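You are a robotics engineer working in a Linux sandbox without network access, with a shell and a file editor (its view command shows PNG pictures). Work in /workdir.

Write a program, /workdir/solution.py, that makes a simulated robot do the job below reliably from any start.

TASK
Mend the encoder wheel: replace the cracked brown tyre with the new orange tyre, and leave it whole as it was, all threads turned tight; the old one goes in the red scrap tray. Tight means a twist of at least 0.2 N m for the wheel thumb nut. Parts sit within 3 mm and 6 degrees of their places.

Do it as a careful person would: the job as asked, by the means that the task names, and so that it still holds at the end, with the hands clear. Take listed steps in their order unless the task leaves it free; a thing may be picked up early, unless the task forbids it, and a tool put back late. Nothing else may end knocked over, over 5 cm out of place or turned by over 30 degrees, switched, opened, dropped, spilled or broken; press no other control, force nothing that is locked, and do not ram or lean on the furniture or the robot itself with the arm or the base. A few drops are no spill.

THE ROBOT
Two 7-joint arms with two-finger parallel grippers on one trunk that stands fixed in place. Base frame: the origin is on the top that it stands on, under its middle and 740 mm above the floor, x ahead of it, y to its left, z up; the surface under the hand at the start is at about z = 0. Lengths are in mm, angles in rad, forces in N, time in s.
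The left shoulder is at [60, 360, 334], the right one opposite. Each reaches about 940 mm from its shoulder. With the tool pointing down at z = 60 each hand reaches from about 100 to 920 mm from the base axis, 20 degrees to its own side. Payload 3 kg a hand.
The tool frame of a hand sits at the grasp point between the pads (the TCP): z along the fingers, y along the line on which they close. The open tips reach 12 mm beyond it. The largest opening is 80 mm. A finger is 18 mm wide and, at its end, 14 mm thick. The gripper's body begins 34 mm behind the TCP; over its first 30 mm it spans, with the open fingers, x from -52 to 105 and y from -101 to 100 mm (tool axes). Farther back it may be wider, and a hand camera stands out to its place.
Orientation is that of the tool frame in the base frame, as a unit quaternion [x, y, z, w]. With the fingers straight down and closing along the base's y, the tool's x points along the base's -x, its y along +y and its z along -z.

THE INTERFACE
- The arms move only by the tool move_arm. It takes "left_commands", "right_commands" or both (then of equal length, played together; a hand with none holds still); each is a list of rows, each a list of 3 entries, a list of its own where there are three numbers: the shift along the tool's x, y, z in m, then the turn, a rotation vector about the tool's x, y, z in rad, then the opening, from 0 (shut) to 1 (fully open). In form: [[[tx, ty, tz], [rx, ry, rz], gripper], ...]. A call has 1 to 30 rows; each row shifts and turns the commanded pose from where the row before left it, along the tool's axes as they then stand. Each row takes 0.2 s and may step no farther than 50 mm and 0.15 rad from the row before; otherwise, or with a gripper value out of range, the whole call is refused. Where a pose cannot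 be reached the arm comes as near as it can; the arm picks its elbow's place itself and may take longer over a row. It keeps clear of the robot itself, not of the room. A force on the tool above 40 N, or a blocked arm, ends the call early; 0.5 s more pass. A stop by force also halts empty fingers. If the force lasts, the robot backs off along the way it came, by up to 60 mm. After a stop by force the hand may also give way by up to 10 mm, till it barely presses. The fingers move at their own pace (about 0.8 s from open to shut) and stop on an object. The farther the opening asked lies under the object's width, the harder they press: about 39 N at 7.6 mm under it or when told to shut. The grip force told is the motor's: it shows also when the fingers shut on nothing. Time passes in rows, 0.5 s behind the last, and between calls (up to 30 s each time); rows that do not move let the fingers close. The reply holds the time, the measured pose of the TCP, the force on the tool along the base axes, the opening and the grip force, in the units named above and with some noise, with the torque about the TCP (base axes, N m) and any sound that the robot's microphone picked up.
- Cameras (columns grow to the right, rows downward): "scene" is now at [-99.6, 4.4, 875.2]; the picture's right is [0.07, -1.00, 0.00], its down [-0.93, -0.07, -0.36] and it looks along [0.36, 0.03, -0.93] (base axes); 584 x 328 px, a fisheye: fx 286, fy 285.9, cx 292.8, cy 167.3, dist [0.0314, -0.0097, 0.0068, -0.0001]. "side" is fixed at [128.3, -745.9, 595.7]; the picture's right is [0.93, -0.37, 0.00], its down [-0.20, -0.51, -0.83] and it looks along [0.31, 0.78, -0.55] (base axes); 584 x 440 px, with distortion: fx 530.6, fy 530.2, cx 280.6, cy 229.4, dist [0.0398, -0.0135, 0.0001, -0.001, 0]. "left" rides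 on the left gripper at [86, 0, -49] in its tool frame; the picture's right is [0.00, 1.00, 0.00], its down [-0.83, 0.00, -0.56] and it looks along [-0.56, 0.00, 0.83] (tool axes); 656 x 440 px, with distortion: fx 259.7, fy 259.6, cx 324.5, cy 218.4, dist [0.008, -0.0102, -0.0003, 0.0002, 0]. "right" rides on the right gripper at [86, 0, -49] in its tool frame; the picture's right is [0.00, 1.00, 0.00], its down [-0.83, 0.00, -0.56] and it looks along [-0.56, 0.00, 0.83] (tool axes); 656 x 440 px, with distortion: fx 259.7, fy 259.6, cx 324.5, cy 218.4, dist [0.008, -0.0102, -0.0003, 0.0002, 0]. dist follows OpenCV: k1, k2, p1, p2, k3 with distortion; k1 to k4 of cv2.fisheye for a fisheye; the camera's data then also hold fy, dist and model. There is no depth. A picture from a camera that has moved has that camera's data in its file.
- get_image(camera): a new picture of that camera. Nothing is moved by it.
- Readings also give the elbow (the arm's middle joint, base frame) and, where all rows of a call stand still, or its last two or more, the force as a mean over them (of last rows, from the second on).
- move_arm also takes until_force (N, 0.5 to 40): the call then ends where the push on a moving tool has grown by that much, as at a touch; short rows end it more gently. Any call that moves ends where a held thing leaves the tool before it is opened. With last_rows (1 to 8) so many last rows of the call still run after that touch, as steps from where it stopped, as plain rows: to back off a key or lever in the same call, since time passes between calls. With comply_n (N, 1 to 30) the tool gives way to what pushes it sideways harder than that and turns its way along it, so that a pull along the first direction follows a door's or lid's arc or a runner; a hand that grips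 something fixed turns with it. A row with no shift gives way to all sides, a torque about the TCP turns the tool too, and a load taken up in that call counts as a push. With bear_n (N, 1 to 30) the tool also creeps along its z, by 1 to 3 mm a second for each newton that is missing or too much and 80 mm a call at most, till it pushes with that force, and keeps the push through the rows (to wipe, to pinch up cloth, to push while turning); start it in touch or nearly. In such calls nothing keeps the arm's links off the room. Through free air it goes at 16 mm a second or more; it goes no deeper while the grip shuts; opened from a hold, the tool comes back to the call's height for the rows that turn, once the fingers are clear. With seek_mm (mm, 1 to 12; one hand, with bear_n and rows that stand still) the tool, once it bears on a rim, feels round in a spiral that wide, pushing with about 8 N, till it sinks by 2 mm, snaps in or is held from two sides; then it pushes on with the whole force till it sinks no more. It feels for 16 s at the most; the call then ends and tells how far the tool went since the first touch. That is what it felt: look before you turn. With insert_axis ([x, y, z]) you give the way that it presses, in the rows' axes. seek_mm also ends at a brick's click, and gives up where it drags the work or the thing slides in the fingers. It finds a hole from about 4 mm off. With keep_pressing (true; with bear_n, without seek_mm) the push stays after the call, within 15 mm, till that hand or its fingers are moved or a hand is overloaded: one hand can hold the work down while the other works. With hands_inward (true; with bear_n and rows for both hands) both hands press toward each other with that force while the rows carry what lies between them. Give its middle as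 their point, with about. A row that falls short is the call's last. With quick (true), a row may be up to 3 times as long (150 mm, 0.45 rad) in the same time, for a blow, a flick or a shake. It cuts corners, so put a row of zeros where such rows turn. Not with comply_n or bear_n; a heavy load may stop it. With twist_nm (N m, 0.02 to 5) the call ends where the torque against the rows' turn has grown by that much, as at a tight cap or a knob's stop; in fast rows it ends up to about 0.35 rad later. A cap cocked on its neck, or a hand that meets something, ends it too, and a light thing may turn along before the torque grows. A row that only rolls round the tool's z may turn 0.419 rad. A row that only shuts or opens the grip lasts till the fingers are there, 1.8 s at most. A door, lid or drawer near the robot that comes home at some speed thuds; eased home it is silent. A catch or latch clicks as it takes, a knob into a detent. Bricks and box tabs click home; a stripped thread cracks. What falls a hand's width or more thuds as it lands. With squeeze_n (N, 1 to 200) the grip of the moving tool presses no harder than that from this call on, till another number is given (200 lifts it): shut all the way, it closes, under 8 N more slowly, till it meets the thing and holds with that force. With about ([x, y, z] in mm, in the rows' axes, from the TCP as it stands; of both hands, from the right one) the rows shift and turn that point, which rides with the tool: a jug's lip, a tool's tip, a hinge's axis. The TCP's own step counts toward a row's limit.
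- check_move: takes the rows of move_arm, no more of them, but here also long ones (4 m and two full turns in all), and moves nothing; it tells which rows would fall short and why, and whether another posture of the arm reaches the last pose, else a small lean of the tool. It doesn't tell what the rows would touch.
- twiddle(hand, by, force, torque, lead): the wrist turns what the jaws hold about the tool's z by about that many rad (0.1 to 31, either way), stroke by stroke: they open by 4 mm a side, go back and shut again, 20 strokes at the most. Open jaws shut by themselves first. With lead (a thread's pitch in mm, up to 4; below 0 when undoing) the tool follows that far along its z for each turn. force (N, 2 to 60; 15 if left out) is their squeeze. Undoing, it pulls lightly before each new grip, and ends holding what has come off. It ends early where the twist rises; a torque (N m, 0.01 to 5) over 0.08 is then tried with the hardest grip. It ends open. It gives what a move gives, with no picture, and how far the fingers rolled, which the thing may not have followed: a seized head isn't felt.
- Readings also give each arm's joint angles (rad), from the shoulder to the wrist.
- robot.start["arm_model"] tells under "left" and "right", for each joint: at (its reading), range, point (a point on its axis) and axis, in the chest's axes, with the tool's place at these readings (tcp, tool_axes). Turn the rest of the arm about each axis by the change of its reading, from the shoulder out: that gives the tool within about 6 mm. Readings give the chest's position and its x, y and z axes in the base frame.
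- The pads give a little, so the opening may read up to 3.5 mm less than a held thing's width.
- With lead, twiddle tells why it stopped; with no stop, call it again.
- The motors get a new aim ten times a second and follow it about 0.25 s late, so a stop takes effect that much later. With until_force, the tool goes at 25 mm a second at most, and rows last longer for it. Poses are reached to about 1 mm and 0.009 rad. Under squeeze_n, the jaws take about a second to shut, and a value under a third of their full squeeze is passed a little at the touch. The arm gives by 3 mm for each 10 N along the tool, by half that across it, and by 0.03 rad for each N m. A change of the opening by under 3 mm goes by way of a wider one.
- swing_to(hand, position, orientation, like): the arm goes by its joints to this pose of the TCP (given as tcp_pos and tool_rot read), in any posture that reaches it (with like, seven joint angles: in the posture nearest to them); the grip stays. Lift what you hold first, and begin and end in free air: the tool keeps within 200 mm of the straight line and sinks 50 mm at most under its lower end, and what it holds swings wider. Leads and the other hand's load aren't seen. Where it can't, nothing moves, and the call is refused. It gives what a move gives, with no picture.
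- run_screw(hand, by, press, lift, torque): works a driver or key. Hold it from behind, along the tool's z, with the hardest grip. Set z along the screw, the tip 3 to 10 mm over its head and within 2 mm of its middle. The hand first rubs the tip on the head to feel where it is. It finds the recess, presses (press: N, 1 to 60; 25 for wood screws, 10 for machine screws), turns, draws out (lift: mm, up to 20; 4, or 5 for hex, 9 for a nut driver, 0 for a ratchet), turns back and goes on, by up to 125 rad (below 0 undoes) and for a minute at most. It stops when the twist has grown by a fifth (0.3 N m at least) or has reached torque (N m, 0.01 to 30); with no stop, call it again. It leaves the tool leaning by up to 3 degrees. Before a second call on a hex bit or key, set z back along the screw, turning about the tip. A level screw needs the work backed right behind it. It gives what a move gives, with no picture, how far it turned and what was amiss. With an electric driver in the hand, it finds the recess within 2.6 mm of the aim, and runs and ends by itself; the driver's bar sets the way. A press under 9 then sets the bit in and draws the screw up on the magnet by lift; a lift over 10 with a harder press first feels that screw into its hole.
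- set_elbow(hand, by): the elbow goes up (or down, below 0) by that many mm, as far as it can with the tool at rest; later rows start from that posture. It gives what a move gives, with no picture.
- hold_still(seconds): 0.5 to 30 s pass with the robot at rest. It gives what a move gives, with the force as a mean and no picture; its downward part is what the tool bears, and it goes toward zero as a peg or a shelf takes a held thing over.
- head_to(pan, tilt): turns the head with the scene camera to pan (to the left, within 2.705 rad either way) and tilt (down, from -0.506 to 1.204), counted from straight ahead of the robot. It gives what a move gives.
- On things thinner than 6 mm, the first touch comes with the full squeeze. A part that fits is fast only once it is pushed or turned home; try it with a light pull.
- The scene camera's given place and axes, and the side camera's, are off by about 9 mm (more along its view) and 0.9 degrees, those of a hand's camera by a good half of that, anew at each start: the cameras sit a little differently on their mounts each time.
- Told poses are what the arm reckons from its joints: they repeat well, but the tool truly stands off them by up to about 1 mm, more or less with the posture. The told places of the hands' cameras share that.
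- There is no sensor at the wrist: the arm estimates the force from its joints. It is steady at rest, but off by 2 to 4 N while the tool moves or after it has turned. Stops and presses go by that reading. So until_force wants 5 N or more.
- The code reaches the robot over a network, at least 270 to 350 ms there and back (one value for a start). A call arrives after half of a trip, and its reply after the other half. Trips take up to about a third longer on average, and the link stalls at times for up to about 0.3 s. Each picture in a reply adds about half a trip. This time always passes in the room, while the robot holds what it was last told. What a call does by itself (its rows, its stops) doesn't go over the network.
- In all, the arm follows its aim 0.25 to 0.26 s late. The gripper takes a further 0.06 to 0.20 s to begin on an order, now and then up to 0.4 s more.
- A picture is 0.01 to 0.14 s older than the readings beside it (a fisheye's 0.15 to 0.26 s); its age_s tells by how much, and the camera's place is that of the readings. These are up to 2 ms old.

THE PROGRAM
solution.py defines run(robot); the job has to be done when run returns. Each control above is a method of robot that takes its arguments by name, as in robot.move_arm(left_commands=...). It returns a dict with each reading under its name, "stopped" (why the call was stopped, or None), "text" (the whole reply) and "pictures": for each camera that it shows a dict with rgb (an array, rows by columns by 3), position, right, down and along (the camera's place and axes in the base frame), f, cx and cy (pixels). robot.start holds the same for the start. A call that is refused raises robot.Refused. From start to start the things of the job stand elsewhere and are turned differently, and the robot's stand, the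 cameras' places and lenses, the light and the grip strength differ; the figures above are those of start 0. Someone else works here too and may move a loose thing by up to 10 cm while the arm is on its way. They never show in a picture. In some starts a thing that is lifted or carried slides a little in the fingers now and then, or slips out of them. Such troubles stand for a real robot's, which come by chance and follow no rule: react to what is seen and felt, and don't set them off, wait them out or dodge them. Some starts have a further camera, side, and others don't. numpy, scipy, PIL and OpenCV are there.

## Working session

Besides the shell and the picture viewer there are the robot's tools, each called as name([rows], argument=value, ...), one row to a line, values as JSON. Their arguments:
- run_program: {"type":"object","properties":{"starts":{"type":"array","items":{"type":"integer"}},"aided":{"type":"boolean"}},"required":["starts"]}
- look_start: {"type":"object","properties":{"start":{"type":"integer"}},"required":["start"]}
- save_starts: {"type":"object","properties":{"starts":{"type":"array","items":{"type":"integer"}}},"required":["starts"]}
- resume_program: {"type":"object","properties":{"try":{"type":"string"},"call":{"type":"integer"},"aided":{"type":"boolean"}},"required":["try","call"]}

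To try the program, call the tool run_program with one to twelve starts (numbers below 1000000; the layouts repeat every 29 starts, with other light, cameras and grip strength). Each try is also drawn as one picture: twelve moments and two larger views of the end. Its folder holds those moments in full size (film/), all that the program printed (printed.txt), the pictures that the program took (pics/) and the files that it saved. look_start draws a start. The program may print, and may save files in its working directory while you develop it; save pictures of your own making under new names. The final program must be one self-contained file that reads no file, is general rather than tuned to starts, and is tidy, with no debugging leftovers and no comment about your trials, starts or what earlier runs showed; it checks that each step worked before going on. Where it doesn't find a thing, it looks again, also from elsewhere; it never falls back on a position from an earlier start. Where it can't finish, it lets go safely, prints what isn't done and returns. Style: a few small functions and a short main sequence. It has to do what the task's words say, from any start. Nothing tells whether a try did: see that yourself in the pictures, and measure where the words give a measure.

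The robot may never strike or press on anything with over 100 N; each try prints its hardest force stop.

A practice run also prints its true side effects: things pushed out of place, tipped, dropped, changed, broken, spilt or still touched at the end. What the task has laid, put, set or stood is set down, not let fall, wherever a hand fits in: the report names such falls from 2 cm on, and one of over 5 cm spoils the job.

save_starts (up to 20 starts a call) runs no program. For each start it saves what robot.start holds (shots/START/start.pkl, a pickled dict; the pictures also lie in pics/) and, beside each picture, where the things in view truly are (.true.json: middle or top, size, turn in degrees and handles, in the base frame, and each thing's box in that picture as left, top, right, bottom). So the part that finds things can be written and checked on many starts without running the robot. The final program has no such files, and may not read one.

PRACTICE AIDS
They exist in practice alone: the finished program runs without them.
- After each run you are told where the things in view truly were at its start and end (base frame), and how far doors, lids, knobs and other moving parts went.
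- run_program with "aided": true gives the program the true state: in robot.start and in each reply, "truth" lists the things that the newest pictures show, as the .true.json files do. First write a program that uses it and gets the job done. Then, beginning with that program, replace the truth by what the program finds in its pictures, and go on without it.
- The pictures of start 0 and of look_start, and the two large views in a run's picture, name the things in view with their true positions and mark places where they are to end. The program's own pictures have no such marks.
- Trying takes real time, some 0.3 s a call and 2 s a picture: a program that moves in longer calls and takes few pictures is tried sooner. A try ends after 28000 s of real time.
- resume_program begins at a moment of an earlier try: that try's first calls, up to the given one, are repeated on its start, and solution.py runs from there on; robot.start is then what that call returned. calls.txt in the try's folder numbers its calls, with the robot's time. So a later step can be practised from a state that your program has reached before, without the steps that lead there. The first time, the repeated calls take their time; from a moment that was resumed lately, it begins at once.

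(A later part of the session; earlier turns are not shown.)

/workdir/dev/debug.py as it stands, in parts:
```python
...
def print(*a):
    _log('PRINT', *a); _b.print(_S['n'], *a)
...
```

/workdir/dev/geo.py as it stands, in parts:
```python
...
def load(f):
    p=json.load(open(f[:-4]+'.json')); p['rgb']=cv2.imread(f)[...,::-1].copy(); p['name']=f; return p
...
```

```bash
cd /workdir && cat dev/lg.sh; cat dev/debug.py | head -80; W=260 dev/lg.sh 047_start6058 1 260 'swing|PRINT' | head -60
```

```text
#!/bin/bash
# lg.sh run from to [pattern]
sed -e 's/stops so far: \([0-9]*\), the hardest at/S\1/' -e "s/{'by': //; s/'force': //; s/'torque': //; s/'lead': //; s/{'until_force': /uf/; s/{'squeeze_n': /sq/; s/move_arm/mv/; s/(right hand)//; s/(left hand)//; s/the force on the tool changed by.*/touch/; s/; the commanded pose is now the measured one//; s/\.0,/,/g; s/\.0\]/]/g; s/  */ /g" /workdir/runs/$1/log.txt | grep -v " pic " | awk -v a=$2 -v b=$3 '$1>=a && $1<=b' | grep -E "${4:-.}" | cut -c1-${W:-190}


# ================= development logging =================
import pickle as _pk, time as _time, traceback as _tb, sys as _sys
np.set_printoptions(suppress=True, precision=2, linewidth=200)
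_N = {'thumb nut':'wheel thumb nut','side plate':'blue side plate','old tyre':'cracked brown tyre','new tyre':'new orange tyre'}
_S = {'truth': [], 'n': 0, 'clock': 0, 'fits': []}
_LOG = open('log.txt', 'w')
def _log(*a):
    _LOG.write('%d %.0f ' % (_S['n'], _S['clock']) + ' '.join(str(x) for x in a) + '\n'); _LOG.flush()
import builtins as _b
def print(*a):
    _log('PRINT', *a); _b.print(_S['n'], *a)
class _R:
    def __init__(s, r): s.r = r; s.start = r.start; s.Refused = r.Refused
    def __getattr__(s, k):
        f = getattr(s.r, k)
        def g(**a):
            _S['n'] += 1
            rep = f(**a)
            _S['clock'] = rep.get('clock', _S['clock'])
            if k == 'get_image':
                _S['truth'] = rep.get('truth') or []; _S['pic'] = _S['n']
                for p in rep['pictures'].values(): p['_n'] = _S['n']; p['_cam'] = a['camera']; p['_truth'] = _S['truth']
                _log('pic', a['camera'])
            elif k == 'check_move':
                if 'every row' not in rep['text']: _log(k, rep['text'][:130])
            else:
                side = a.get('hand') or ('left' if 'left_commands' in a else 'right')
                R = Rotation.from_quat(rep[side + '_tool_rot'])
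                extra = [l for l in rep['text'].split('\n') if not l.startswith(('left', 'right', 'chest', 'head', 'clock', 'mean'))]
                _log(k, side[0], len(a.get(side + '_commands', [])), {x: y for x, y in a.items() if 'comm' not in x and x != 'hand'} or '', rep[side + '_tcp_pos'], 'yaw %.2f' % heading(R), R.apply(UP)[:2], 'w', rep[side + '_gripper_width'], 'g', rep[side + '_grip_force'], 'F', rep[side + '_contact_force'], 'Tz', rep[side + '_torque'][2], 'j', np.array(rep[side + '_joint angles']).round(1), *extra)
            return rep
        return g
_fit_part = fit_part
def fit_part(views, part, guess, *a, **k):
    lie, q = _fit_part(views, part, guess, *a, **k)
    v = views[-1] if isinstance(views, list) else views
    t = [t for t in v.picture['_truth'] if t['name'] == _N[part.name]]
    who = _sys._getframe(1).f_code.co_name + '<' + _sys._getframe(2).f_code.co_name
    _log('FIT', who, part.name, lie.centre, np.degrees(np.arcsin(lie.axis[:2])).round(), 'up' if lie.axis[2] > 0 else 'DOWN', 'q %.2f' % q, *(('TRUE', t[0]['centre'], t[0]['tilt'], t[0]['yaw'], 'err', (lie.centre - t[0]['centre']).round(1)) if t else ()))
    _S['fits'].append(dict(n=v.picture['_n'], cam=v.picture['_cam'], origin=v.origin, axes=v.axes, part=part.name, who=who, guess=tuple(guess), args=a, lie=tuple(lie), q=q, truth=t and t[0]))
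    return lie, q
_fit_mount = fit_mount
def fit_mount(views, wheel, **k):
    r = _fit_mount(views, wheel, **k)
    _log('MOUNT', [v.picture['_n'] for v in views], wheel.origin, *((r[0][:3], r[0][3:] * 1000, r[1].origin, heading(r[1].turn), [len(find_bolts(v, r[1], 2)) for v in views], np.std(np.concatenate([bolt_misses(v, r[1], find_bolts(v, r[1], 2)) for v in views]))) if r else ('FAILED',)))
    _S.setdefault('mounts', []).append(dict(n=[v.picture['_n'] for v in views], cam=views[0].picture['_cam'], mount=r and r[0], wheel=r and r[1].origin, yaw=r and heading(r[1].turn)))
    return r
_wheel_in = wheel_in
def wheel_in(view, wheel):
    r = _wheel_in(view, wheel); _log('AXIS', r); return r
_find_tray = find_tray
def find_tray(view):
    r = _find_tray(view); _log('TRAY', r and (r.origin, heading(r.turn)), [(t['centre'], t['yaw']) for t in view.picture['_truth'] if t['name'] == 'red scrap tray']); return r
_best_pose = best_pose
def best_pose(hand, choices, opening, points):
    t = _time.process_time(); r = _best_pose(hand, choices, opening, points)
    _log('POSE', _sys._getframe(1).f_code.co_name, hand.side, r.origin, 'yaw %.2f' % heading(r.turn), r.turn.apply(UP), 'clear %.0f strain %.0f cpu %.1f' % (clearance(r, opening, points), hand.strain(r), _time.process_time() - t)); return r
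def _wrap(name):
    f = getattr(Job, name)
    def g(self, *a, **k):
        _log('>>>', name, *[x.name for x in a if isinstance(x, Part)]); return f(self, *a, **k)
    setattr(Job, name, g)
for _k in [k for k in vars(Job) if not k.startswith('_') and k not in ('seat', 'over_wheel', 'use', 'other_hand', 'seated', 'off_wheel', 'nut_gap', 'lookouts', 'wind_back', 'obstacles', 'in_the_open')]: _wrap(_k)
_run = run
def run(robot):
    try:
        _run(_R(robot))
    except Exception:
        print(_tb.format_exc())
    _pk.dump({k: _S.get(k) for k in ('fits', 'mounts')}, open('fits.pkl', 'wb'))
19 39 swing_to r 0 {'position': [335.34318742241584, -128.08163259443123, 460], 'like': [0.7, -0.7, 0, 2.3, 0, 1.5, 0.7], 'orientation': [0, 1, 0, 6.123233995736766e-17]} [335, -127.8, 459.9] yaw -0.00 [0. 0.] w 80.0 g 0.1 F [1.1, -1.3, -0.1] Tz -0.14 j [ 0.7 
190 362 swing_to l 0 {'position': [335.34318742241584, 128.08163259443123, 460], 'like': [0.7, -0.7, 0, 2.3, 0, 1.5, 0.7], 'orientation': [0, 1, 0, 6.123233995736766e-17]} [335.1, 128, 460.4] yaw -0.00 [0. 0.01] w 80.0 g 0.0 F [-1.9, 1.3, -0.2] Tz -0.04 j [ 0.
246 457 swing_to r 0 {'position': [335.34318742241584, -128.08163259443123, 460], 'like': [0.7, -0.7, 0, 2.3, 0, 1.5, 0.7], 'orientation': [0, 1, 0, 6.123233995736766e-17]} [400.2, -547.5, 426.5] yaw -0.42 [-0.59 -0.59] w 52.8 g 0.1 F [2, 2.2, 0.2] Tz -0.2 j [
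248 461 swing_to r 0 {'position': [335.34318742241584, -128.08163259443123, 460], 'like': [0.7, -0.7, 0, 2.3, 0, 1.5, 0.7], 'orientation': [0, 1, 0, 6.123233995736766e-17]} [396.1, -535.1, 416.7] yaw -0.37 [-0.6 -0.6] w 52.8 g 0.2 F [-0.2, -0.1, 0.2] Tz -0.1 j
```

```bash
cd /workdir && W=300 dev/lg.sh 047_start6058 160 275 'mv|swing|PRINT|>>>|check|POSE'
```

```text
160 306 mv r 2 [169.5, 99.2, 150.2] yaw -0.00 [-0.01 0.01] w 28.8 g 49.8 F [0.6, -0.4, -0.6] Tz 0.06 j [ 0.2 0.2 1.1 2.5 -0.4 0.6 1.6]
161 306 >>> set_down
162 306 POSE set_down right [305.74 -65.46 18.5 ] yaw -0.00 [ 0. 0. -1.] clear 22 strain 0 cpu 0.1
164 309 mv r 2 [169.8, 99.6, 195.2] yaw -0.00 [-0.01 0. ] w 28.8 g 49.8 F [0.5, 0.4, -2.4] Tz 0.02 j [-0.1 -0. 1.4 2.5 0.1 0.7 1.3]
165 312 mv r 9 [306.3, -64.7, 195.9] yaw 0.00 [ 0.01 -0.01] w 28.8 g 49.6 F [0.9, 3.3, -1.1] Tz 0.07 j [ 0.1 -0.4 0.8 2.7 0.4 0.7 0.6]
166 314 mv r 6 [305, -64.6, 63.6] yaw 0.00 [-0. 0.] w 28.8 g 49.5 F [1, -0.3, 0.1] Tz 0.08 j [ 0.1 0.3 0.7 2.7 -0.6 0.3 1.3]
168 317 mv r 8 uf7} [305.8, -66.2, 25.1] yaw 0.00 [-0. 0.] w 28.8 g 49.8 F [0.6, 0, 1.4] Tz -0.05 j [ 0.3 0.4 0.4 2.7 -0.9 0.2 1.5]
169 321 mv r 12 uf7} [306, -66.1, 17.5] yaw 0.00 [-0. -0.] w 28.8 g 50.2 F [0, 0, 0.4] Tz -0.04 j [ 0.3 0.4 0.4 2.6 -0.9 0.2 1.6] stopped in row 12 : touch
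170 322 mv r 1 [306.1, -65.8, 18.2] yaw 0.00 [-0. -0.] w 28.8 g 50.1 F [-0.1, 0.6, -0.4] Tz -0.05 j [ 0.3 0.4 0.4 2.6 -0.9 0.2 1.6]
171 323 mv r 1 sq200} [306.1, -65.8, 18.1] yaw 0.00 [-0. -0.] w 38.8 g 0.0 F [0, 0.9, -1.2] Tz -0.07 j [ 0.3 0.4 0.4 2.6 -0.9 0.2 1.6]
172 325 mv r 4 [305.8, -66.3, 52.6] yaw 0.00 [-0. -0.] w 38.8 g 0.0 F [0.5, 1.6, 0.2] Tz -0.06 j [ 0.1 0.3 0.6 2.7 -0.7 0.3 1.4]
172 325 >>> free_hands
173 326 mv r 1 sq200} [305.8, -66.2, 52.4] yaw 0.00 [-0. -0.] w 52.8 g 0.1 F [0.3, 1.1, 0.5] Tz -0.02 j [ 0.1 0.3 0.6 2.7 -0.7 0.3 1.4]
174 328 mv r 4 [304.7, -66.3, 150] yaw 0.00 [-0. -0.] w 52.8 g 0.1 F [-0.9, 0.3, 0.1] Tz -0.07 j [-0. -0.2 1. 2.8 0.4 0.5 0.6]
174 328 >>> find side plate
174 328 >>> look_at
175 328 POSE vantage right [305.78 -65.69 150. ] yaw -0.00 [ 0. 0. -1.] clear 65 strain 0 cpu 0.1
176 328 >>> bring old tyre
176 328 >>> free_hands
176 328 >>> find old tyre
176 328 >>> look_at
177 328 POSE vantage right [169.78 100.31 150. ] yaw -0.00 [ 0. 0. -1.] clear 25 strain 0 cpu 0.1
179 333 mv r 2 [305.4, -65.9, 195.3] yaw 0.00 [-0. -0.] w 52.8 g 0.0 F [-1.6, -0.8, -2] Tz -0.12 j [ 0.1 -0.4 0.9 2.7 0.4 0.7 0.6]
180 336 mv r 9 [170.3, 100.4, 195.1] yaw -0.00 [0. 0.] w 52.8 g 0.1 F [0.1, -1, 1.1] Tz -0.02 j [-0.2 -0.1 1.5 2.5 0.2 0.7 1.2]
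181 337 mv r 2 [169.7, 100.5, 149.9] yaw -0.00 [ 0. -0.] w 52.8 g 0.1 F [-0.3, 0.3, -1.3] Tz 0.0 j [-0.6 -0.3 2. 2.5 0.4 0.6 1. ]
182 337 >>> in_tray old tyre
182 337 >>> pick_up old tyre
185 343 mv r 14 [169.9, 100.9, 480.2] yaw -0.00 [-0.01 -0. ] w 52.8 g 0.1 F [0, 0.3, -2.2] Tz -0.08 j [-0.7 0.5 2.3 2. -0.4 1.5 1.6]
186 350 mv r 30 [300.3, -619.5, 479.6] yaw -0.00 [0. 0.] w 52.8 g 0.1 F [0.4, -0.9, -1.4] Tz -0.05 j [-2.2 1.4 2.4 2.2 -0.9 2.1 0.2]
187 354 mv r 14 [-210.4, -780.3, 481.2] yaw -1.40 [0.01 0.01] w 52.8 g 0.0 F [0.6, -0.3, -0.4] Tz -0.13 j [-2.9 1.7 2.6 1.7 -1.6 2.6 0.2]
188 358 mv l 14 [299.4, 619, 480.7] yaw 0.00 [ 0. -0.] w 80.0 g 0.1 F [-2.9, 2.1, -3.1] Tz -0.14 j [-0.2 -0.7 -0.4 2.3 -0.3 1.5 -0.5]
189 359 mv l 1 [299.6, 619.8, 480.9] yaw 0.00 [ 0. -0.] w 80.0 g 0.0 F [-3.3, 1.8, -2.4] Tz -0.09 j [-0.2 -0.7 -0.4 2.3 -0.3 1.5 -0.5]
190 362 swing_to l 0 {'position': [335.34318742241584, 128.08163259443123, 460], 'like': [0.7, -0.7, 0, 2.3, 0, 1.5, 0.7], 'orientation': [0, 1, 0, 6.123233995736766e-17]} [335.1, 128, 460.4] yaw -0.00 [0. 0.01] w 80.0 g 0.0 F [-1.9, 1.3, -0.2] Tz -0.04 j [ 0.7 -0.6 0. 2.3 0. 1.4 0.7]
190 362 >>> calibrate
192 365 mv l 7 [200.1, 50, 461.3] yaw 0.00 [-0. -0.] w 80.0 g 0.0 F [-1.4, 2, -0.8] Tz -0.27 j [ 0.8 -0.7 0.3 2.4 0.2 1.5 1. ]
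193 367 mv l 9 [199.5, 49.6, 249.4] yaw 0.00 [-0.01 -0. ] w 80.0 g 0.1 F [-1.6, 2.2, -0.3] Tz -0.01 j [ 0.8 -0.6 0.4 2.8 0.3 0.9 0.9]
195 373 mv l 19 [199.5, 49.9, 230.4] yaw -2.41 [0.01 0. ] w 80.0 g 0.2 F [1, -0.7, 5.2] Tz 0.54 j [ 1.2 -0.5 -0.1 2.9 -0.1 0.8 -1.2]
197 375 mv l 5 [170, 50.8, 149.7] yaw -3.01 [ 0. -0.] w 80.0 g 0.1 F [1.3, -0.7, 4.6] Tz 0.52 j [ 1.4 -0.3 -0.2 3. -0.1 0.5 -1.7]
199 380 mv l 18 [200.2, 49.6, 169.9] yaw -0.69 [-0. 0.01] w 80.0 g 0.0 F [-1, 0.7, 0.7] Tz 0.06 j [ 1. -0.3 0.2 2.9 0.1 0.6 0.4]
201 383 mv l 6 [218.9, 50.2, 190.5] yaw -0.00 [-0. -0.] w 80.0 g 0.0 F [-3.6, -0.5, -0.8] Tz -0.21 j [ 0.9 -0.4 0.3 2.9 0.2 0.6 1. ]
203 385 mv l 3 [170.6, 51.3, 139.7] yaw -0.00 [ 0. -0.] w 80.0 g 0.1 F [-0.7, 1.1, 0.2] Tz 0.0 j [ 0.9 -0.3 0.4 3. 0.2 0.4 1.1]
205 389 mv l 1 sq200} [170.1, 51.3, 139.7] yaw -0.00 [-0. -0.] w 72.8 g 0.1 F [-1.5, 1.2, -0.1] Tz 0.0 j [ 0.9 -0.3 0.4 3. 0.2 0.4 1.1]
207 390 mv l 1 [170.2, 50.9, 150.3] yaw -0.00 [-0. -0.] w 72.8 g 0.0 F [-2.1, 1.2, -0.7] Tz -0.12 j [ 0.9 -0.3 0.4 2.9 0.2 0.5 1.1]
208 392 mv l 1 [169.2, 50.6, 126.9] yaw 0.00 [-0. 0.01] w 72.8 g 0.0 F [-2.6, 2.9, 0.1] Tz -0.03 j [ 0.9 -0.2 0.4 2.9 0.2 0.4 1.1]
210 394 mv l 6 uf7} [169.6, 50.6, 103.3] yaw 0.00 [ 0. -0.] w 72.8 g 0.1 F [-0.3, -0.7, -1.5] Tz -0.02 j [ 0.9 -0.1 0.4 2.9 0.1 0.3 1.1]
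212 397 mv l 6 uf7} [170.5, 50.7, 81.6] yaw 0.00 [ 0. -0.] w 72.8 g 0.0 F [-1.7, -3.3, 0.2] Tz 0.03 j [ 0.8 0. 0.4 2.9 -0. 0.2 1.2]
213 399 mv l 1 sq200} [170.4, 50.6, 81.6] yaw 0.00 [0. 0.] w 55.2 g 50.3 F [0, -4.1, -1.5] Tz 0.07 j [ 0.8 0. 0.4 2.9 -0. 0.2 1.3]
214 402 mv l 6 [169.8, 50.9, 101.7] yaw 0.00 [0. 0.] w 55.2 g 49.5 F [1.1, -2.1, 0.8] Tz -0.19 j [ 0.9 -0.1 0.4 2.9 0.1 0.3 1.2]
215 403 mv l 5 [169.6, 50.6, 150.2] yaw 0.00 [0. 0.] w 55.2 g 50.0 F [0.3, -2.7, -0.5] Tz -0.11 j [ 0.9 -0.3 0.4 2.9 0.2 0.5 1.1]
215 403 >>> scrap
215 403 >>> locate_tray
215 403 >>> look_at
216 403 POSE vantage left [ 214.78 -184.69 150. ] yaw -0.00 [ 0. 0. -1.] clear 20 strain 0 cpu 0.1
218 407 mv l 10 [214.2, -185.4, 149.8] yaw -0.00 [-0. 0.] w 55.2 g 50.4 F [-0.8, -3.2, 0.9] Tz -0.08 j [ 0.9 0.3 0.4 2.2 -0.2 0.7 1.4]
219 407 >>> set_down
220 407 POSE set_down left [ 218.85 -183.96 17.6 ] yaw -0.00 [ 0. 0. -1.] clear 33 strain 0 cpu 0.0
222 410 mv l 1 [219.5, -183.3, 151.1] yaw 0.00 [-0. -0.] w 55.2 g 50.5 F [0.1, -1.9, 0.4] Tz -0.12 j [ 0.9 0.3 0.4 2.2 -0.2 0.7 1.4]
223 411 mv l 4 [218.6, -184.7, 62.5] yaw -0.00 [-0. -0.] w 55.2 g 49.6 F [-0.5, -2, 1.3] Tz 0.02 j [ 1. 0.5 0.3 2.1 -0.3 0.5 1.5]
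225 414 mv l 8 uf7} [218.5, -183.6, 24.9] yaw -0.00 [ 0.01 -0. ] w 55.2 g 50.0 F [1.6, -1.4, -0.4] Tz 0.1 j [ 1. 0.6 0.3 2.1 -0.4 0.4 1.5]
226 418 mv l 12 uf7} [217.3, -185.8, 17.3] yaw -0.00 [-0. -0.] w 55.2 g 50.2 F [-3.3, 1.6, 4.9] Tz 0.05 j [ 1. 0.6 0.3 2.1 -0.4 0.4 1.5]
227 419 mv l 1 [217.3, -185.9, 17.3] yaw -0.00 [-0. -0.] w 55.2 g 49.7 F [-3, 1.5, 4.6] Tz 0.05 j [ 1. 0.6 0.3 2.1 -0.4 0.4 1.5]
228 421 mv l 1 sq200} [217.3, -185.9, 17.3] yaw -0.00 [-0. -0.] w 65.2 g 0.0 F [-2.5, -0.1, 0.1] Tz 0.05 j [ 1. 0.6 0.3 2.1 -0.4 0.4 1.5]
229 422 mv l 4 [217.3, -185, 49.9] yaw -0.00 [-0.01 0. ] w 65.2 g 0.0 F [-1.3, 1.7, -0.1] Tz -0.25 j [ 1. 0.6 0.3 2.1 -0.3 0.5 1.5]
230 423 mv l 1 [217.5, -186.7, 52.5] yaw -0.00 [ 0. -0.01] w 65.2 g 0.0 F [-0.9, 1.7, -0.7] Tz -0.25 j [ 1. 0.6 0.3 2.1 -0.3 0.5 1.5]
230 423 >>> free_hands
231 425 mv l 4 [216.9, -185.5, 150.7] yaw -0.00 [ 0. -0.01] w 65.2 g 0.2 F [0.2, 1.3, 0] Tz -0.31 j [ 0.9 0.3 0.4 2.2 -0.2 0.7 1.4]
231 425 >>> find old tyre
231 425 >>> look_at
232 425 POSE vantage left [ 218. -184. 150.] yaw -0.00 [ 0. 0. -1.] clear 20 strain 0 cpu 0.1
233 425 >>> in_tray old tyre
233 425 >>> locate_tray
233 425 >>> look_at
234 425 POSE vantage left [ 218. -184. 150.] yaw -0.00 [ 0. 0. -1.] clear 20 strain 0 cpu 0.1
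235 425 >>> bring new tyre
235 425 >>> free_hands
235 425 >>> find new tyre
235 425 >>> look_at
238 432 mv l 14 [216.4, -185.5, 479.6] yaw -0.00 [ 0. -0.01] w 65.2 g 0.0 F [-2.2, -0.6, -1.8] Tz -0.26 j [ 0.8 0. 0.5 1.7 -0. 1.4 1.3]
239 439 mv l 30 [361.1, 580.6, 479.5] yaw -0.00 [ 0. -0.] w 65.2 g 0.1 F [-1.7, 0.8, -1.4] Tz -0.08 j [ 0.2 -0.8 -0.6 2.2 -0.4 1.6 -0.2]
240 441 mv l 3 [299.5, 619.6, 479.7] yaw -0.00 [ 0. -0.] w 65.2 g 0.1 F [-1.9, 0.1, -0.1] Tz -0.1 j [ 0.1 -0.9 -0.6 2.3 -0.5 1.6 -0.3]
241 445 mv l 14 [-208.4, 779.2, 481.7] yaw 1.40 [-0.01 0. ] w 65.2 g 0.0 F [-5.4, 1.1, -4.1] Tz -0.38 j [-0.5 -0.9 -1.1 1.9 -0.8 1.7 -0.1]
242 447 mv l 1 [-211.9, 780.4, 480.5] yaw 1.40 [0. 0.] w 65.2 g 0.0 F [-5.5, 1.9, -4.4] Tz -0.33 j [-0.5 -0.9 -1.1 1.8 -0.8 1.7 -0.1]
243 451 mv r 14 [301.4, -620.1, 475.9] yaw -0.00 [-0. -0.] w 52.8 g 0.1 F [-2.2, 0.1, -1.3] Tz -0.07 j [-2.2 1.4 2.4 2.2 -0.9 2.1 0.2]
244 452 mv r 1 [298.5, -620.6, 479.2] yaw -0.00 [-0.01 -0.01] w 52.8 g 0.1 F [-0.7, -1.3, -2.1] Tz -0.16 j [-2.3 1.4 2.4 2.2 -0.9 2.1 0.2]
245 454 mv r 1 [298.6, -620.6, 479.3] yaw -0.00 [-0.01 -0.01] w 52.8 g 0.1 F [-0.4, -1, -1.4] Tz -0.15 j [-2.3 1.4 2.4 2.2 -0.9 2.1 0.2]
246 457 swing_to r 0 {'position': [335.34318742241584, -128.08163259443123, 460], 'like': [0.7, -0.7, 0, 2.3, 0, 1.5, 0.7], 'orientation': [0, 1, 0, 6.123233995736766e-17]} [400.2, -547.5, 426.5] yaw -0.42 [-0.59 -0.59] w 52.8 g 0.1 F [2, 2.2, 0.2] Tz -0.2 j [-1.7 0.8 2. 2.1 -1.1 2.4 0.9] the right 
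247 458 mv r 1 [400.2, -547.5, 426.4] yaw -0.42 [-0.59 -0.59] w 52.8 g 0.1 F [1.8, 1.8, 0.2] Tz -0.2 j [-1.7 0.8 2. 2.1 -1.1 2.4 0.9] hardest press of base, trunk or arm so far: 44 N stops so far: 1
248 461 swing_to r 0 {'position': [335.34318742241584, -128.08163259443123, 460], 'like': [0.7, -0.7, 0, 2.3, 0, 1.5, 0.7], 'orientation': [0, 1, 0, 6.123233995736766e-17]} [396.1, -535.1, 416.7] yaw -0.37 [-0.6 -0.6] w 52.8 g 0.2 F [-0.2, -0.1, 0.2] Tz -0.1 j [-1.7 0.8 2. 2.1 -1. 2.4 1. ] the right
249 461 check_move right hand would fall short: row 10, 11, 12 (row 10: the arm would meet the other arm; short by 12.0 mm and 0.0 rad; another postu
250 461 check_move right hand would fall short: row 5, 12, 24, 25, 26 (row 5: the arm would meet the robot's body; short by 5.0 mm and 0.035 rad; ano
251 461 check_move right hand would fall short: row 13, 14, 15 (row 13: the arm would meet the other arm; short by 12.0 mm and 0.0 rad; another postu
252 461 check_move right hand would fall short: row 10, 11, 12 (row 10: the arm would meet the other arm; short by 19.0 mm and 0.0 rad; another postu
253 461 check_move right hand would fall short: row 5, 24, 25, 26 (row 5: the arm would meet the robot's body; short by 6.0 mm and 0.052 rad; another
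254 461 check_move right hand would fall short: row 13, 14, 15 (row 13: the arm would meet the other arm; short by 19.0 mm and 0.0 rad; another postu
255 461 POSE vantage right [151.78 164.31 150. ] yaw 1.57 [ 0. 0. -1.] clear 22 strain 0 cpu 0.1
257 471 mv r 30 [151.4, 164, 417.2] yaw 1.57 [0. 0.] w 52.8 g 0.0 F [-0.9, -0.8, -0.7] Tz -0.12 j [-0.1 0.7 1.9 1.9 -0.7 1.5 0.3] hardest press of base, trunk or arm so far: 46 N stops so far: 2
258 474 mv r 11 [151.3, 164, 149.3] yaw 1.57 [0. 0.] w 52.8 g 0.0 F [-1.6, 1.8, -3.3] Tz -0.1 j [ 0.1 0.8 1.3 2.2 -1. 1. 0.5] hardest press of base, trunk or arm so far: 46 N stops so far: 2
259 474 >>> pick_up new tyre
260 474 POSE pick_up right [152.31 262.03 18.48] yaw 2.35 [-0.33 0.33 -0.89] clear 15 strain 0 cpu 0.1
261 477 mv r 1 sq200} [151.5, 164.1, 149.3] yaw 1.57 [0. 0.] w 72.8 g 0.1 F [-0.8, 0.4, -1.4] Tz -0.07 j [ 0.1 0.8 1.3 2.2 -1. 1. 0.5] hardest press of base, trunk or arm so far: 46 N stops so far: 2
263 481 mv r 10 [151.7, 262, 150.8] yaw 2.36 [-0.32 0.32] w 72.8 g 0.1 F [-2.5, 0.9, -3.9] Tz -0.2 j [ 0.1 1.2 1.3 2. -1.2 0.8 -0.4] hardest press of base, trunk or arm so far: 46 N stops so far: 2
264 482 mv r 4 [152.6, 262.3, 62.6] yaw 2.36 [-0.33 0.33] w 72.8 g 0.1 F [-2.7, 0, -4.4] Tz -0.07 j [ 0.2 1.3 1.2 2. -1.3 0.6 -0.4] hardest press of base, trunk or arm so far: 46 N stops so far: 2
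266 485 mv r 6 uf7} [152.3, 264, 39.4] yaw 2.36 [-0.33 0.33] w 72.8 g 0.1 F [1.3, 2, -1.4] Tz 0.02 j [ 0.2 1.4 1.1 1.9 -1.3 0.6 -0.4] hardest press of base, trunk or arm so far: 46 N stops so far: 2
268 488 mv r 6 uf7} [153.3, 263.8, 16.5] yaw 2.35 [-0.32 0.33] w 72.8 g 0.1 F [1.5, -0.9, -0.2] Tz 0.15 j [ 0.3 1.4 1.1 1.9 -1.3 0.6 -0.4] hardest press of base, trunk or arm so far: 46 N stops so far: 2
269 490 mv r 1 sq200} [153.3, 263.7, 16.6] yaw 2.35 [-0.32 0.33] w 54.8 g 50.2 F [0.6, -1, 0.5] Tz 0.1 j [ 0.3 1.4 1.1 1.9 -1.3 0.6 -0.4] hardest press of base, trunk or arm so far: 46 N stops so far: 2
270 492 mv r 6 [154, 263.2, 36.9] yaw 2.35 [-0.32 0.33] w 54.8 g 49.4 F [-1.6, 0.1, -0.5] Tz -0.01 j [ 0.2 1.4 1.1 1.9 -1.3 0.6 -0.4] hardest press of base, trunk or arm so far: 46 N stops so far: 2
271 495 mv r 10 [153.5, 263.7, 149.3] yaw 2.35 [-0.32 0.33] w 54.8 g 49.9 F [-0.9, -0.2, 0.5] Tz 0.08 j [ 0.1 1.2 1.3 2. -1.2 0.7 -0.4] hardest press of base, trunk or arm so far: 46 N stops so far: 2
271 495 PRINT Trouble: the new tyre is held aslant
271 495 >>> free_hands
271 495 >>> put_aside
271 495 >>> look_at
272 495 POSE vantage right [169.56 100.58 150. ] yaw -0.00 [ 0. 0. -1.] clear 26 strain 0 cpu 0.1
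274 501 mv r 22 [169.7, 100, 150.3] yaw 0.01 [0. 0.] w 54.8 g 49.9 F [1.1, 0.4, 2.4] Tz 0.12 j [-0.1 0.5 1.4 2.4 -0.8 0.8 1.9] hardest press of base, trunk or arm so far: 46 N stops so far: 2
275 501 >>> set_down
```

```bash
cd /workdir && python3 - <<'E'
import pickle,glob,numpy as np
J=[]
for f in glob.glob('shots/*/start.pkl'):
    s=pickle.load(open(f,'rb'))
    for side in('left','right'):
        J.append(list(s[side+'_joint angles'])+list(s[side+'_tcp_pos']))
J=np.array(J);np.set_printoptions(suppress=True,precision=2)
print(len(J));print(J.min(0));print(J.max(0))
E
grep -h swing_to runs/04[0-7]*/log.txt | wc -l; cat dev/arc.py | head -40
```

```text
340
[  -0.5    -0.98   -0.64    1.46   -0.24    0.94   -0.49  320.   -454.9
  290.7 ]
[  1.25   0.49   0.82   2.9    0.12   1.31   0.78 643.6  536.7  400.2 ]
92
import pickle,glob,sys,numpy as np
sys.path.insert(0,'.')
import solution as S
class R: pass
rows=[]
for f in sorted(glob.glob('shots/*/start.pkl'),key=lambda f:int(f.split('/')[1])):
    r=R(); r.start=pickle.load(open(f,'rb')); n=int(f.split('/')[1])
    out=[n,n%29]
    for side in ('right','left'):
        h=S.Hand(r,side); p0=h.pose.origin.copy(); yaw=S.heading(h.pose.turn)
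        h.pose=S.at_height(h.pose,480); p,T=h.pose; xs=[p[0]]
        for sh,ro,_ in h.rows([h.gate],30):
            p=p+T.apply(sh)*1000; T=T*S.Rotation.from_rotvec(ro); xs.append(p[0])
        out+=[*p0.round(),round(yaw,2),round(max(xs)),round(xs[3])]
    rows.append(out)
rows=np.array(rows); np.set_printoptions(suppress=True,linewidth=200)
print(len(rows)); print(rows.min(0)); print(rows.max(0))
print(rows[np.argsort(-np.maximum(rows[:,6],rows[:,12]))[:14]])
print('closest hands'); print(rows[np.argsort(rows[:,9]-rows[:,3])[:6]])
```

```bash
cd /workdir && python3 - <<'E'
import glob,re
for f in sorted(glob.glob('runs/0*/log.txt')):
    L=[l for l in open(f) if re.search(r' (move_arm|swing_to) ',l)]
    last={}
    for l in L:
        p=l.split()
        m=re.search(r' j \[([^\]]*)\]',l)
        if not m: continue
        j=[float(x) for x in m.group(1).split()]
        pos=re.findall(r'\[([-\d\., ]*)\] yaw',l)
        if p[2]=='swing_to' and p[3] in last:
            j0,p0=last[p[3]]
            if max(abs(j0[2]),abs(j0[4]))>1.0:
                print(f[5:-8],p[0],p[3],p0,j0,'->',pos,'BLOCK' if re.search('leant|block|stopped',l) else '')
        last[p[3]]=j,pos
E
```

```text
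020_start14 159 r ['282.9, 142.0, 379.9'] [-0.3, 0.6, 1.7, 1.9, -0.6, 1.4, -2.6] -> ['335.8, -127.9, 459.9'] 
021_start2 381 r ['220.7, 150.5, 380.1'] [-0.3, 0.6, 1.8, 2.0, -0.6, 1.3, -2.5] -> ['334.8, -128.3, 460.0'] 
021_start23 385 r ['271.5, 50.9, 379.9'] [-0.6, 0.9, 2.0, 2.2, -0.8, 1.5, -2.4] -> ['335.3, -127.8, 460.1'] 
021_start26 184 r ['197.2, 148.1, 380.5'] [-0.3, 0.7, 1.8, 2.0, -0.7, 1.4, -0.7] -> ['336.0, -128.0, 459.6'] 
021_start28 221 r ['219.7, 334.7, 224.7'] [0.5, 1.3, 1.5, 1.3, -1.0, 1.5, -1.4] -> ['335.6, -128.1, 459.7'] 
021_start28 247 r ['282.3, 339.4, 248.2'] [0.6, 1.4, 1.6, 1.1, -1.3, 1.7, 1.1] -> ['335.0, -128.7, 459.6'] 
021_start28 320 r ['357.7, 230.1, 368.2'] [0.8, 1.1, 1.2, 0.4, -0.8, 2.3, -2.6] -> ['335.6, -127.9, 460.1'] 
021_start8 628 r ['305.2, 383.8, 380.7'] [0.6, 1.0, 1.3, 1.1, -1.1, 1.4, 0.6] -> ['334.8, -128.2, 459.5'] 
022_start10 439 l ['350.7, -114.5, 380.3'] [-0.2, -0.0, 1.2, 1.9, 0.0, 1.2, -3.2] -> ['335.2, 128.0, 459.7'] 
022_start11 161 r ['271.0, 92.2, 380.0'] [-0.1, -0.4, 1.1, 2.1, 0.4, 1.2, 0.8] -> ['334.8, -128.4, 459.8'] 
022_start11 309 l ['300.7, 618.7, 480.9'] [-2.3, 1.4, 2.4, 2.2, -0.9, 2.1, 0.2] -> ['335.6, 127.5, 459.9'] 
022_start11 655 r ['297.3, 85.8, 380.0'] [2.7, 0.7, -1.9, 2.1, 0.7, 1.4, 0.6] -> ['335.3, -128.3, 460.1'] 
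022_start4 161 r ['276.5, 86.6, 380.7'] [-0.9, 0.4, 2.1, 2.1, -0.3, 1.2, 0.6] -> ['335.2, -128.1, 459.3'] 
022_start5 191 r ['247.8, 90.4, 380.1'] [-1.0, 0.4, 2.2, 2.2, -0.3, 1.2, 0.0] -> ['335.2, -128.3, 459.7'] 
022_start5 497 r ['331.0, 3.9, 379.5'] [0.5, -0.5, 0.1, 2.6, 1.2, 1.0, 1.3] -> ['334.8, -128.0, 459.8'] 
022_start7 170 r ['270.2, 88.9, 381.2'] [-0.8, 0.4, 2.1, 2.1, -0.4, 1.2, 0.6] -> ['335.0, -128.1, 460.4'] 
022_start9 158 r ['314.2, 92.2, 379.7'] [-0.2, -0.3, 1.1, 2.1, 0.3, 1.2, 0.8] -> ['335.4, -127.3, 459.8'] 
024_start13 219 r ['317.7, 189.0, 380.4'] [-0.1, 0.7, 1.5, 1.7, -0.7, 1.4, -2.6] -> ['335.1, -128.0, 459.3'] 
024_start16 318 r ['271.9, 50.3, 379.4'] [-0.9, 0.6, 2.2, 2.2, -0.5, 1.3, -0.4] -> ['335.3, -127.8, 459.9'] 
024_start16 415 r ['297.7, 188.3, 380.0'] [0.1, 0.3, 1.2, 1.8, -0.3, 1.3, -2.8] -> ['335.6, -127.6, 459.9'] 
024_start7 159 r ['292.8, 90.7, 380.1'] [-0.8, 0.4, 2.1, 2.1, -0.3, 1.2, 0.6] -> ['335.4, -128.2, 460.0'] 
024_start8 303 r ['224.7, 112.6, 380.7'] [-0.4, 0.7, 1.9, 2.1, -0.7, 1.4, 1.4] -> ['335.3, -128.3, 460.4'] 
024_start8 635 r ['220.7, 101.8, 380.2'] [-0.6, 0.6, 2.0, 2.2, -0.5, 1.3, -2.8] -> ['335.1, -127.9, 460.6'] 
025_start107 314 r ['296.6, 131.8, 379.8'] [-0.2, -0.1, 1.3, 2.0, 0.1, 1.2, -3.2] -> ['335.2, -128.0, 459.6'] 
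025_start112 244 l ['376.1, -54.2, 380.0'] [-0.7, 0.6, 1.9, 2.0, -0.6, 1.3, -2.2] -> ['335.2, 128.1, 459.7'] 
025_start126 220 l ['300.1, 620.2, 479.4'] [-2.2, 1.4, 2.4, 2.2, -0.9, 2.1, 0.2] -> ['335.7, 127.8, 460.2'] 
025_start126 307 l ['188.6, -20.6, 381.2'] [-0.9, 0.8, 2.3, 2.4, -0.5, 1.3, -2.7] -> ['334.9, 128.1, 459.9'] 
025_start126 646 l ['191.0, -24.0, 379.7'] [-0.9, 0.7, 2.3, 2.4, -0.5, 1.3, -2.5] -> ['335.2, 127.9, 459.6'] 
025_start126 805 l ['22.9, -127.1, 379.7'] [-0.1, 0.7, 2.0, 2.1, -0.6, 1.4, -2.5] -> ['335.3, 128.0, 460.7'] 
025_start126 991 l ['190.5, -24.1, 380.3'] [-0.9, 0.7, 2.3, 2.4, -0.5, 1.3, -2.5] -> ['335.7, 127.6, 460.1'] 
032_start131 400 r ['270.8, 50.2, 380.1'] [-0.6, 0.9, 2.0, 2.2, -0.8, 1.5, -2.4] -> ['335.1, -128.0, 459.7'] 
033_start205 385 r ['220.5, 149.1, 380.2'] [-0.2, 0.8, 1.8, 2.0, -0.8, 1.5, -2.5] -> ['334.8, -127.8, 460.5'] 
033_start211 279 r ['268.7, 240.2, 250.0'] [0.4, 1.1, 1.4, 1.4, -0.9, 1.7, -2.5] -> ['335.0, -127.8, 460.0'] 
033_start231 238 r ['297.1, 376.9, 379.0'] [0.5, 1.0, 1.4, 1.1, -1.1, 1.4, 0.4] -> ['335.6, -127.9, 459.5'] 
033_start231 1055 r ['298.7, 355.7, 150.5'] [0.5, 1.5, 1.5, 1.3, -1.6, 1.4, 1.1] -> ['335.2, -127.9, 460.1'] 
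034_start211 433 r ['220.3, 99.9, 380.7'] [-0.4, 0.8, 2.0, 2.1, -0.7, 1.4, -1.8] -> ['335.5, -127.9, 460.5'] 
034_start231 395 r ['269.8, 149.9, 380.1'] [-0.2, 0.7, 1.8, 1.9, -0.7, 1.4, -2.4] -> ['335.0, -128.3, 459.5'] 
034_start260 391 r ['269.1, 150.0, 380.2'] [-0.2, 1.0, 1.8, 1.9, -1.0, 1.6, -2.7] -> ['335.1, -128.1, 460.3'] 
046_start6000 175 r ['217.7, 187.8, 193.6'] [0.1, 0.9, 1.4, 2.1, -1.0, 1.1, -2.6] -> ['335.5, -128.4, 459.4'] 
046_start6000 272 r ['152.8, 261.8, 199.2'] [0.2, 0.9, 1.3, 2.1, -1.2, 0.6, 0.3] -> ['335.5, -127.7, 460.5'] 
046_start6000 324 r ['154.1, 264.3, 198.4'] [0.1, 1.1, 1.4, 2.1, -1.3, 0.7, 0.1] -> ['335.0, -127.5, 459.6'] 
046_start6000 369 r ['154.9, 264.5, 212.3'] [0.2, 1.4, 1.5, 1.9, -1.0, 1.2, -0.9] -> ['334.9, -127.6, 460.2'] 
046_start6000 425 r ['152.9, 263.7, 199.0'] [0.1, 1.4, 1.5, 2.1, -1.6, 0.9, 0.3] -> ['335.2, -128.3, 460.5'] 
046_start6000 498 r ['277.3, -66.6, 379.0'] [-0.7, 1.1, 2.0, 2.2, -0.5, 1.9, -2.2] -> ['335.1, -128.5, 459.5'] 
046_start6069 408 r ['220.4, 100.3, 381.4'] [-1.0, 0.3, 2.3, 2.2, -0.3, 1.2, -1.5] -> ['334.8, -127.8, 459.5'] 
046_start6174 293 r ['243.4, -64.5, 379.1'] [-0.7, 1.2, 2.1, 2.3, -0.5, 1.8, -1.9] -> ['334.9, -127.9, 460.3'] 
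046_start6176 286 r ['220.0, 12.7, 380.6'] [-0.8, 0.8, 2.2, 2.4, -0.6, 1.4, 0.1] -> ['335.2, -127.6, 459.4'] 
047_start6058 246 r ['298.6, -620.6, 479.3'] [-2.3, 1.4, 2.4, 2.2, -0.9, 2.1, 0.2] -> ['400.2, -547.5, 426.5'] BLOCK
047_start6058 248 r ['400.2, -547.5, 426.4'] [-1.7, 0.8, 2.0, 2.1, -1.1, 2.4, 0.9] -> ['396.1, -535.1, 416.7'] BLOCK
047_start6058 289 r ['249.2, 113.1, 379.8'] [-0.1, 1.1, 1.8, 1.7, -0.6, 1.8, -1.9] -> ['334.9, -128.1, 459.7'] 
047_start6078 372 r ['271.0, -49.4, 379.7'] [2.7, 1.3, -2.2, 2.4, 0.9, 1.8, 0.1] -> ['335.6, -128.3, 459.9'] 
047_start777013 164 r ['317.4, 187.7, 379.4'] [-0.1, 0.7, 1.6, 1.7, -0.7, 1.5, -2.6] -> ['335.5, -127.7, 460.3'] 
047_start777013 405 r ['270.4, 50.0, 379.1'] [-0.7, 0.8, 2.1, 2.2, -0.7, 1.4, -2.5] -> ['335.1, -128.0, 459.4'] 
```

```bash
cd /workdir && grep -l "hand_over" runs/0*/log.txt; for r in 022_start11 025_start126; do grep -n "move_arm l" runs/$r/log.txt | grep -B3 -m1 -E "\[(29|30)[0-9.]*, 6[12][0-9.]*, 4[78].* j \[-2" | cut -c1-220; done
```

```text
596:285 523 move_arm l 3  [293.1, -159.1, 150.1] yaw 2.09 [ 0. -0.] w 72.4 g 0.0 F [-3.2, -3.1, -3.0] Tz -0.16 j [ 0.1  0.6  1.1  2.1 -0.8  0.9 -2.5]
599:288 527 move_arm l 11  [292.3, -160.9, 480.5] yaw 2.09 [0. 0.] w 72.4 g 0.1 F [-2.8, -3.4, -1.6] Tz -0.11 j [-0.2  0.4  1.6  1.6 -0.4  1.5 -2.8]
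600:289 534 move_arm l 30  [358.1, 585.1, 481.1] yaw -0.38 [0. 0.] w 72.4 g 0.1 F [0.0, -1.3, -0.1] Tz -0.02 j [-2.5  1.   2.4  2.2 -0.6  1.8 -0.3]
601:290 535 move_arm l 3  [299.5, 619.9, 481.8] yaw 0.00 [0. 0.] w 72.4 g 0.1 F [1.8, -0.7, -1.2] Tz 0.02 j [-2.6  1.2  2.4  2.2 -0.7  1.9 -0. ]
317:196 338 move_arm l 3  [319.3, -234.9, 229.9] yaw 0.00 [ 0. -0.] w 65.1 g 0.0 F [-0.8, -0.3, -1.1] Tz -0.04 j [ 0.5  0.5  0.7  1.8 -0.4  1.   1.4]
333:200 346 move_arm l 25  [318.0, -234.2, 229.1] yaw 3.13 [0. 0.] w 65.1 g 0.1 F [-1.3, 0.2, -1.5] Tz 0.8 j [ 0.2  0.8  1.2  1.7 -0.8  1.2 -1.5]
352:204 352 move_arm l 9  [319.4, -234.0, 480.9] yaw 3.13 [0. 0.] w 65.1 g 0.0 F [-0.9, -0.7, -1.8] Tz 0.72 j [ 0.3  0.6  1.3  1.2 -0.6  1.7 -1.7]
353:205 359 move_arm l 29  [299.2, 620.2, 479.6] yaw 0.00 [-0. -0.] w 65.1 g 0.1 F [-0.2, -2.0, -1.5] Tz -0.15 j [-2.5  1.2  2.4  2.2 -0.7  1.9 -0. ]
```

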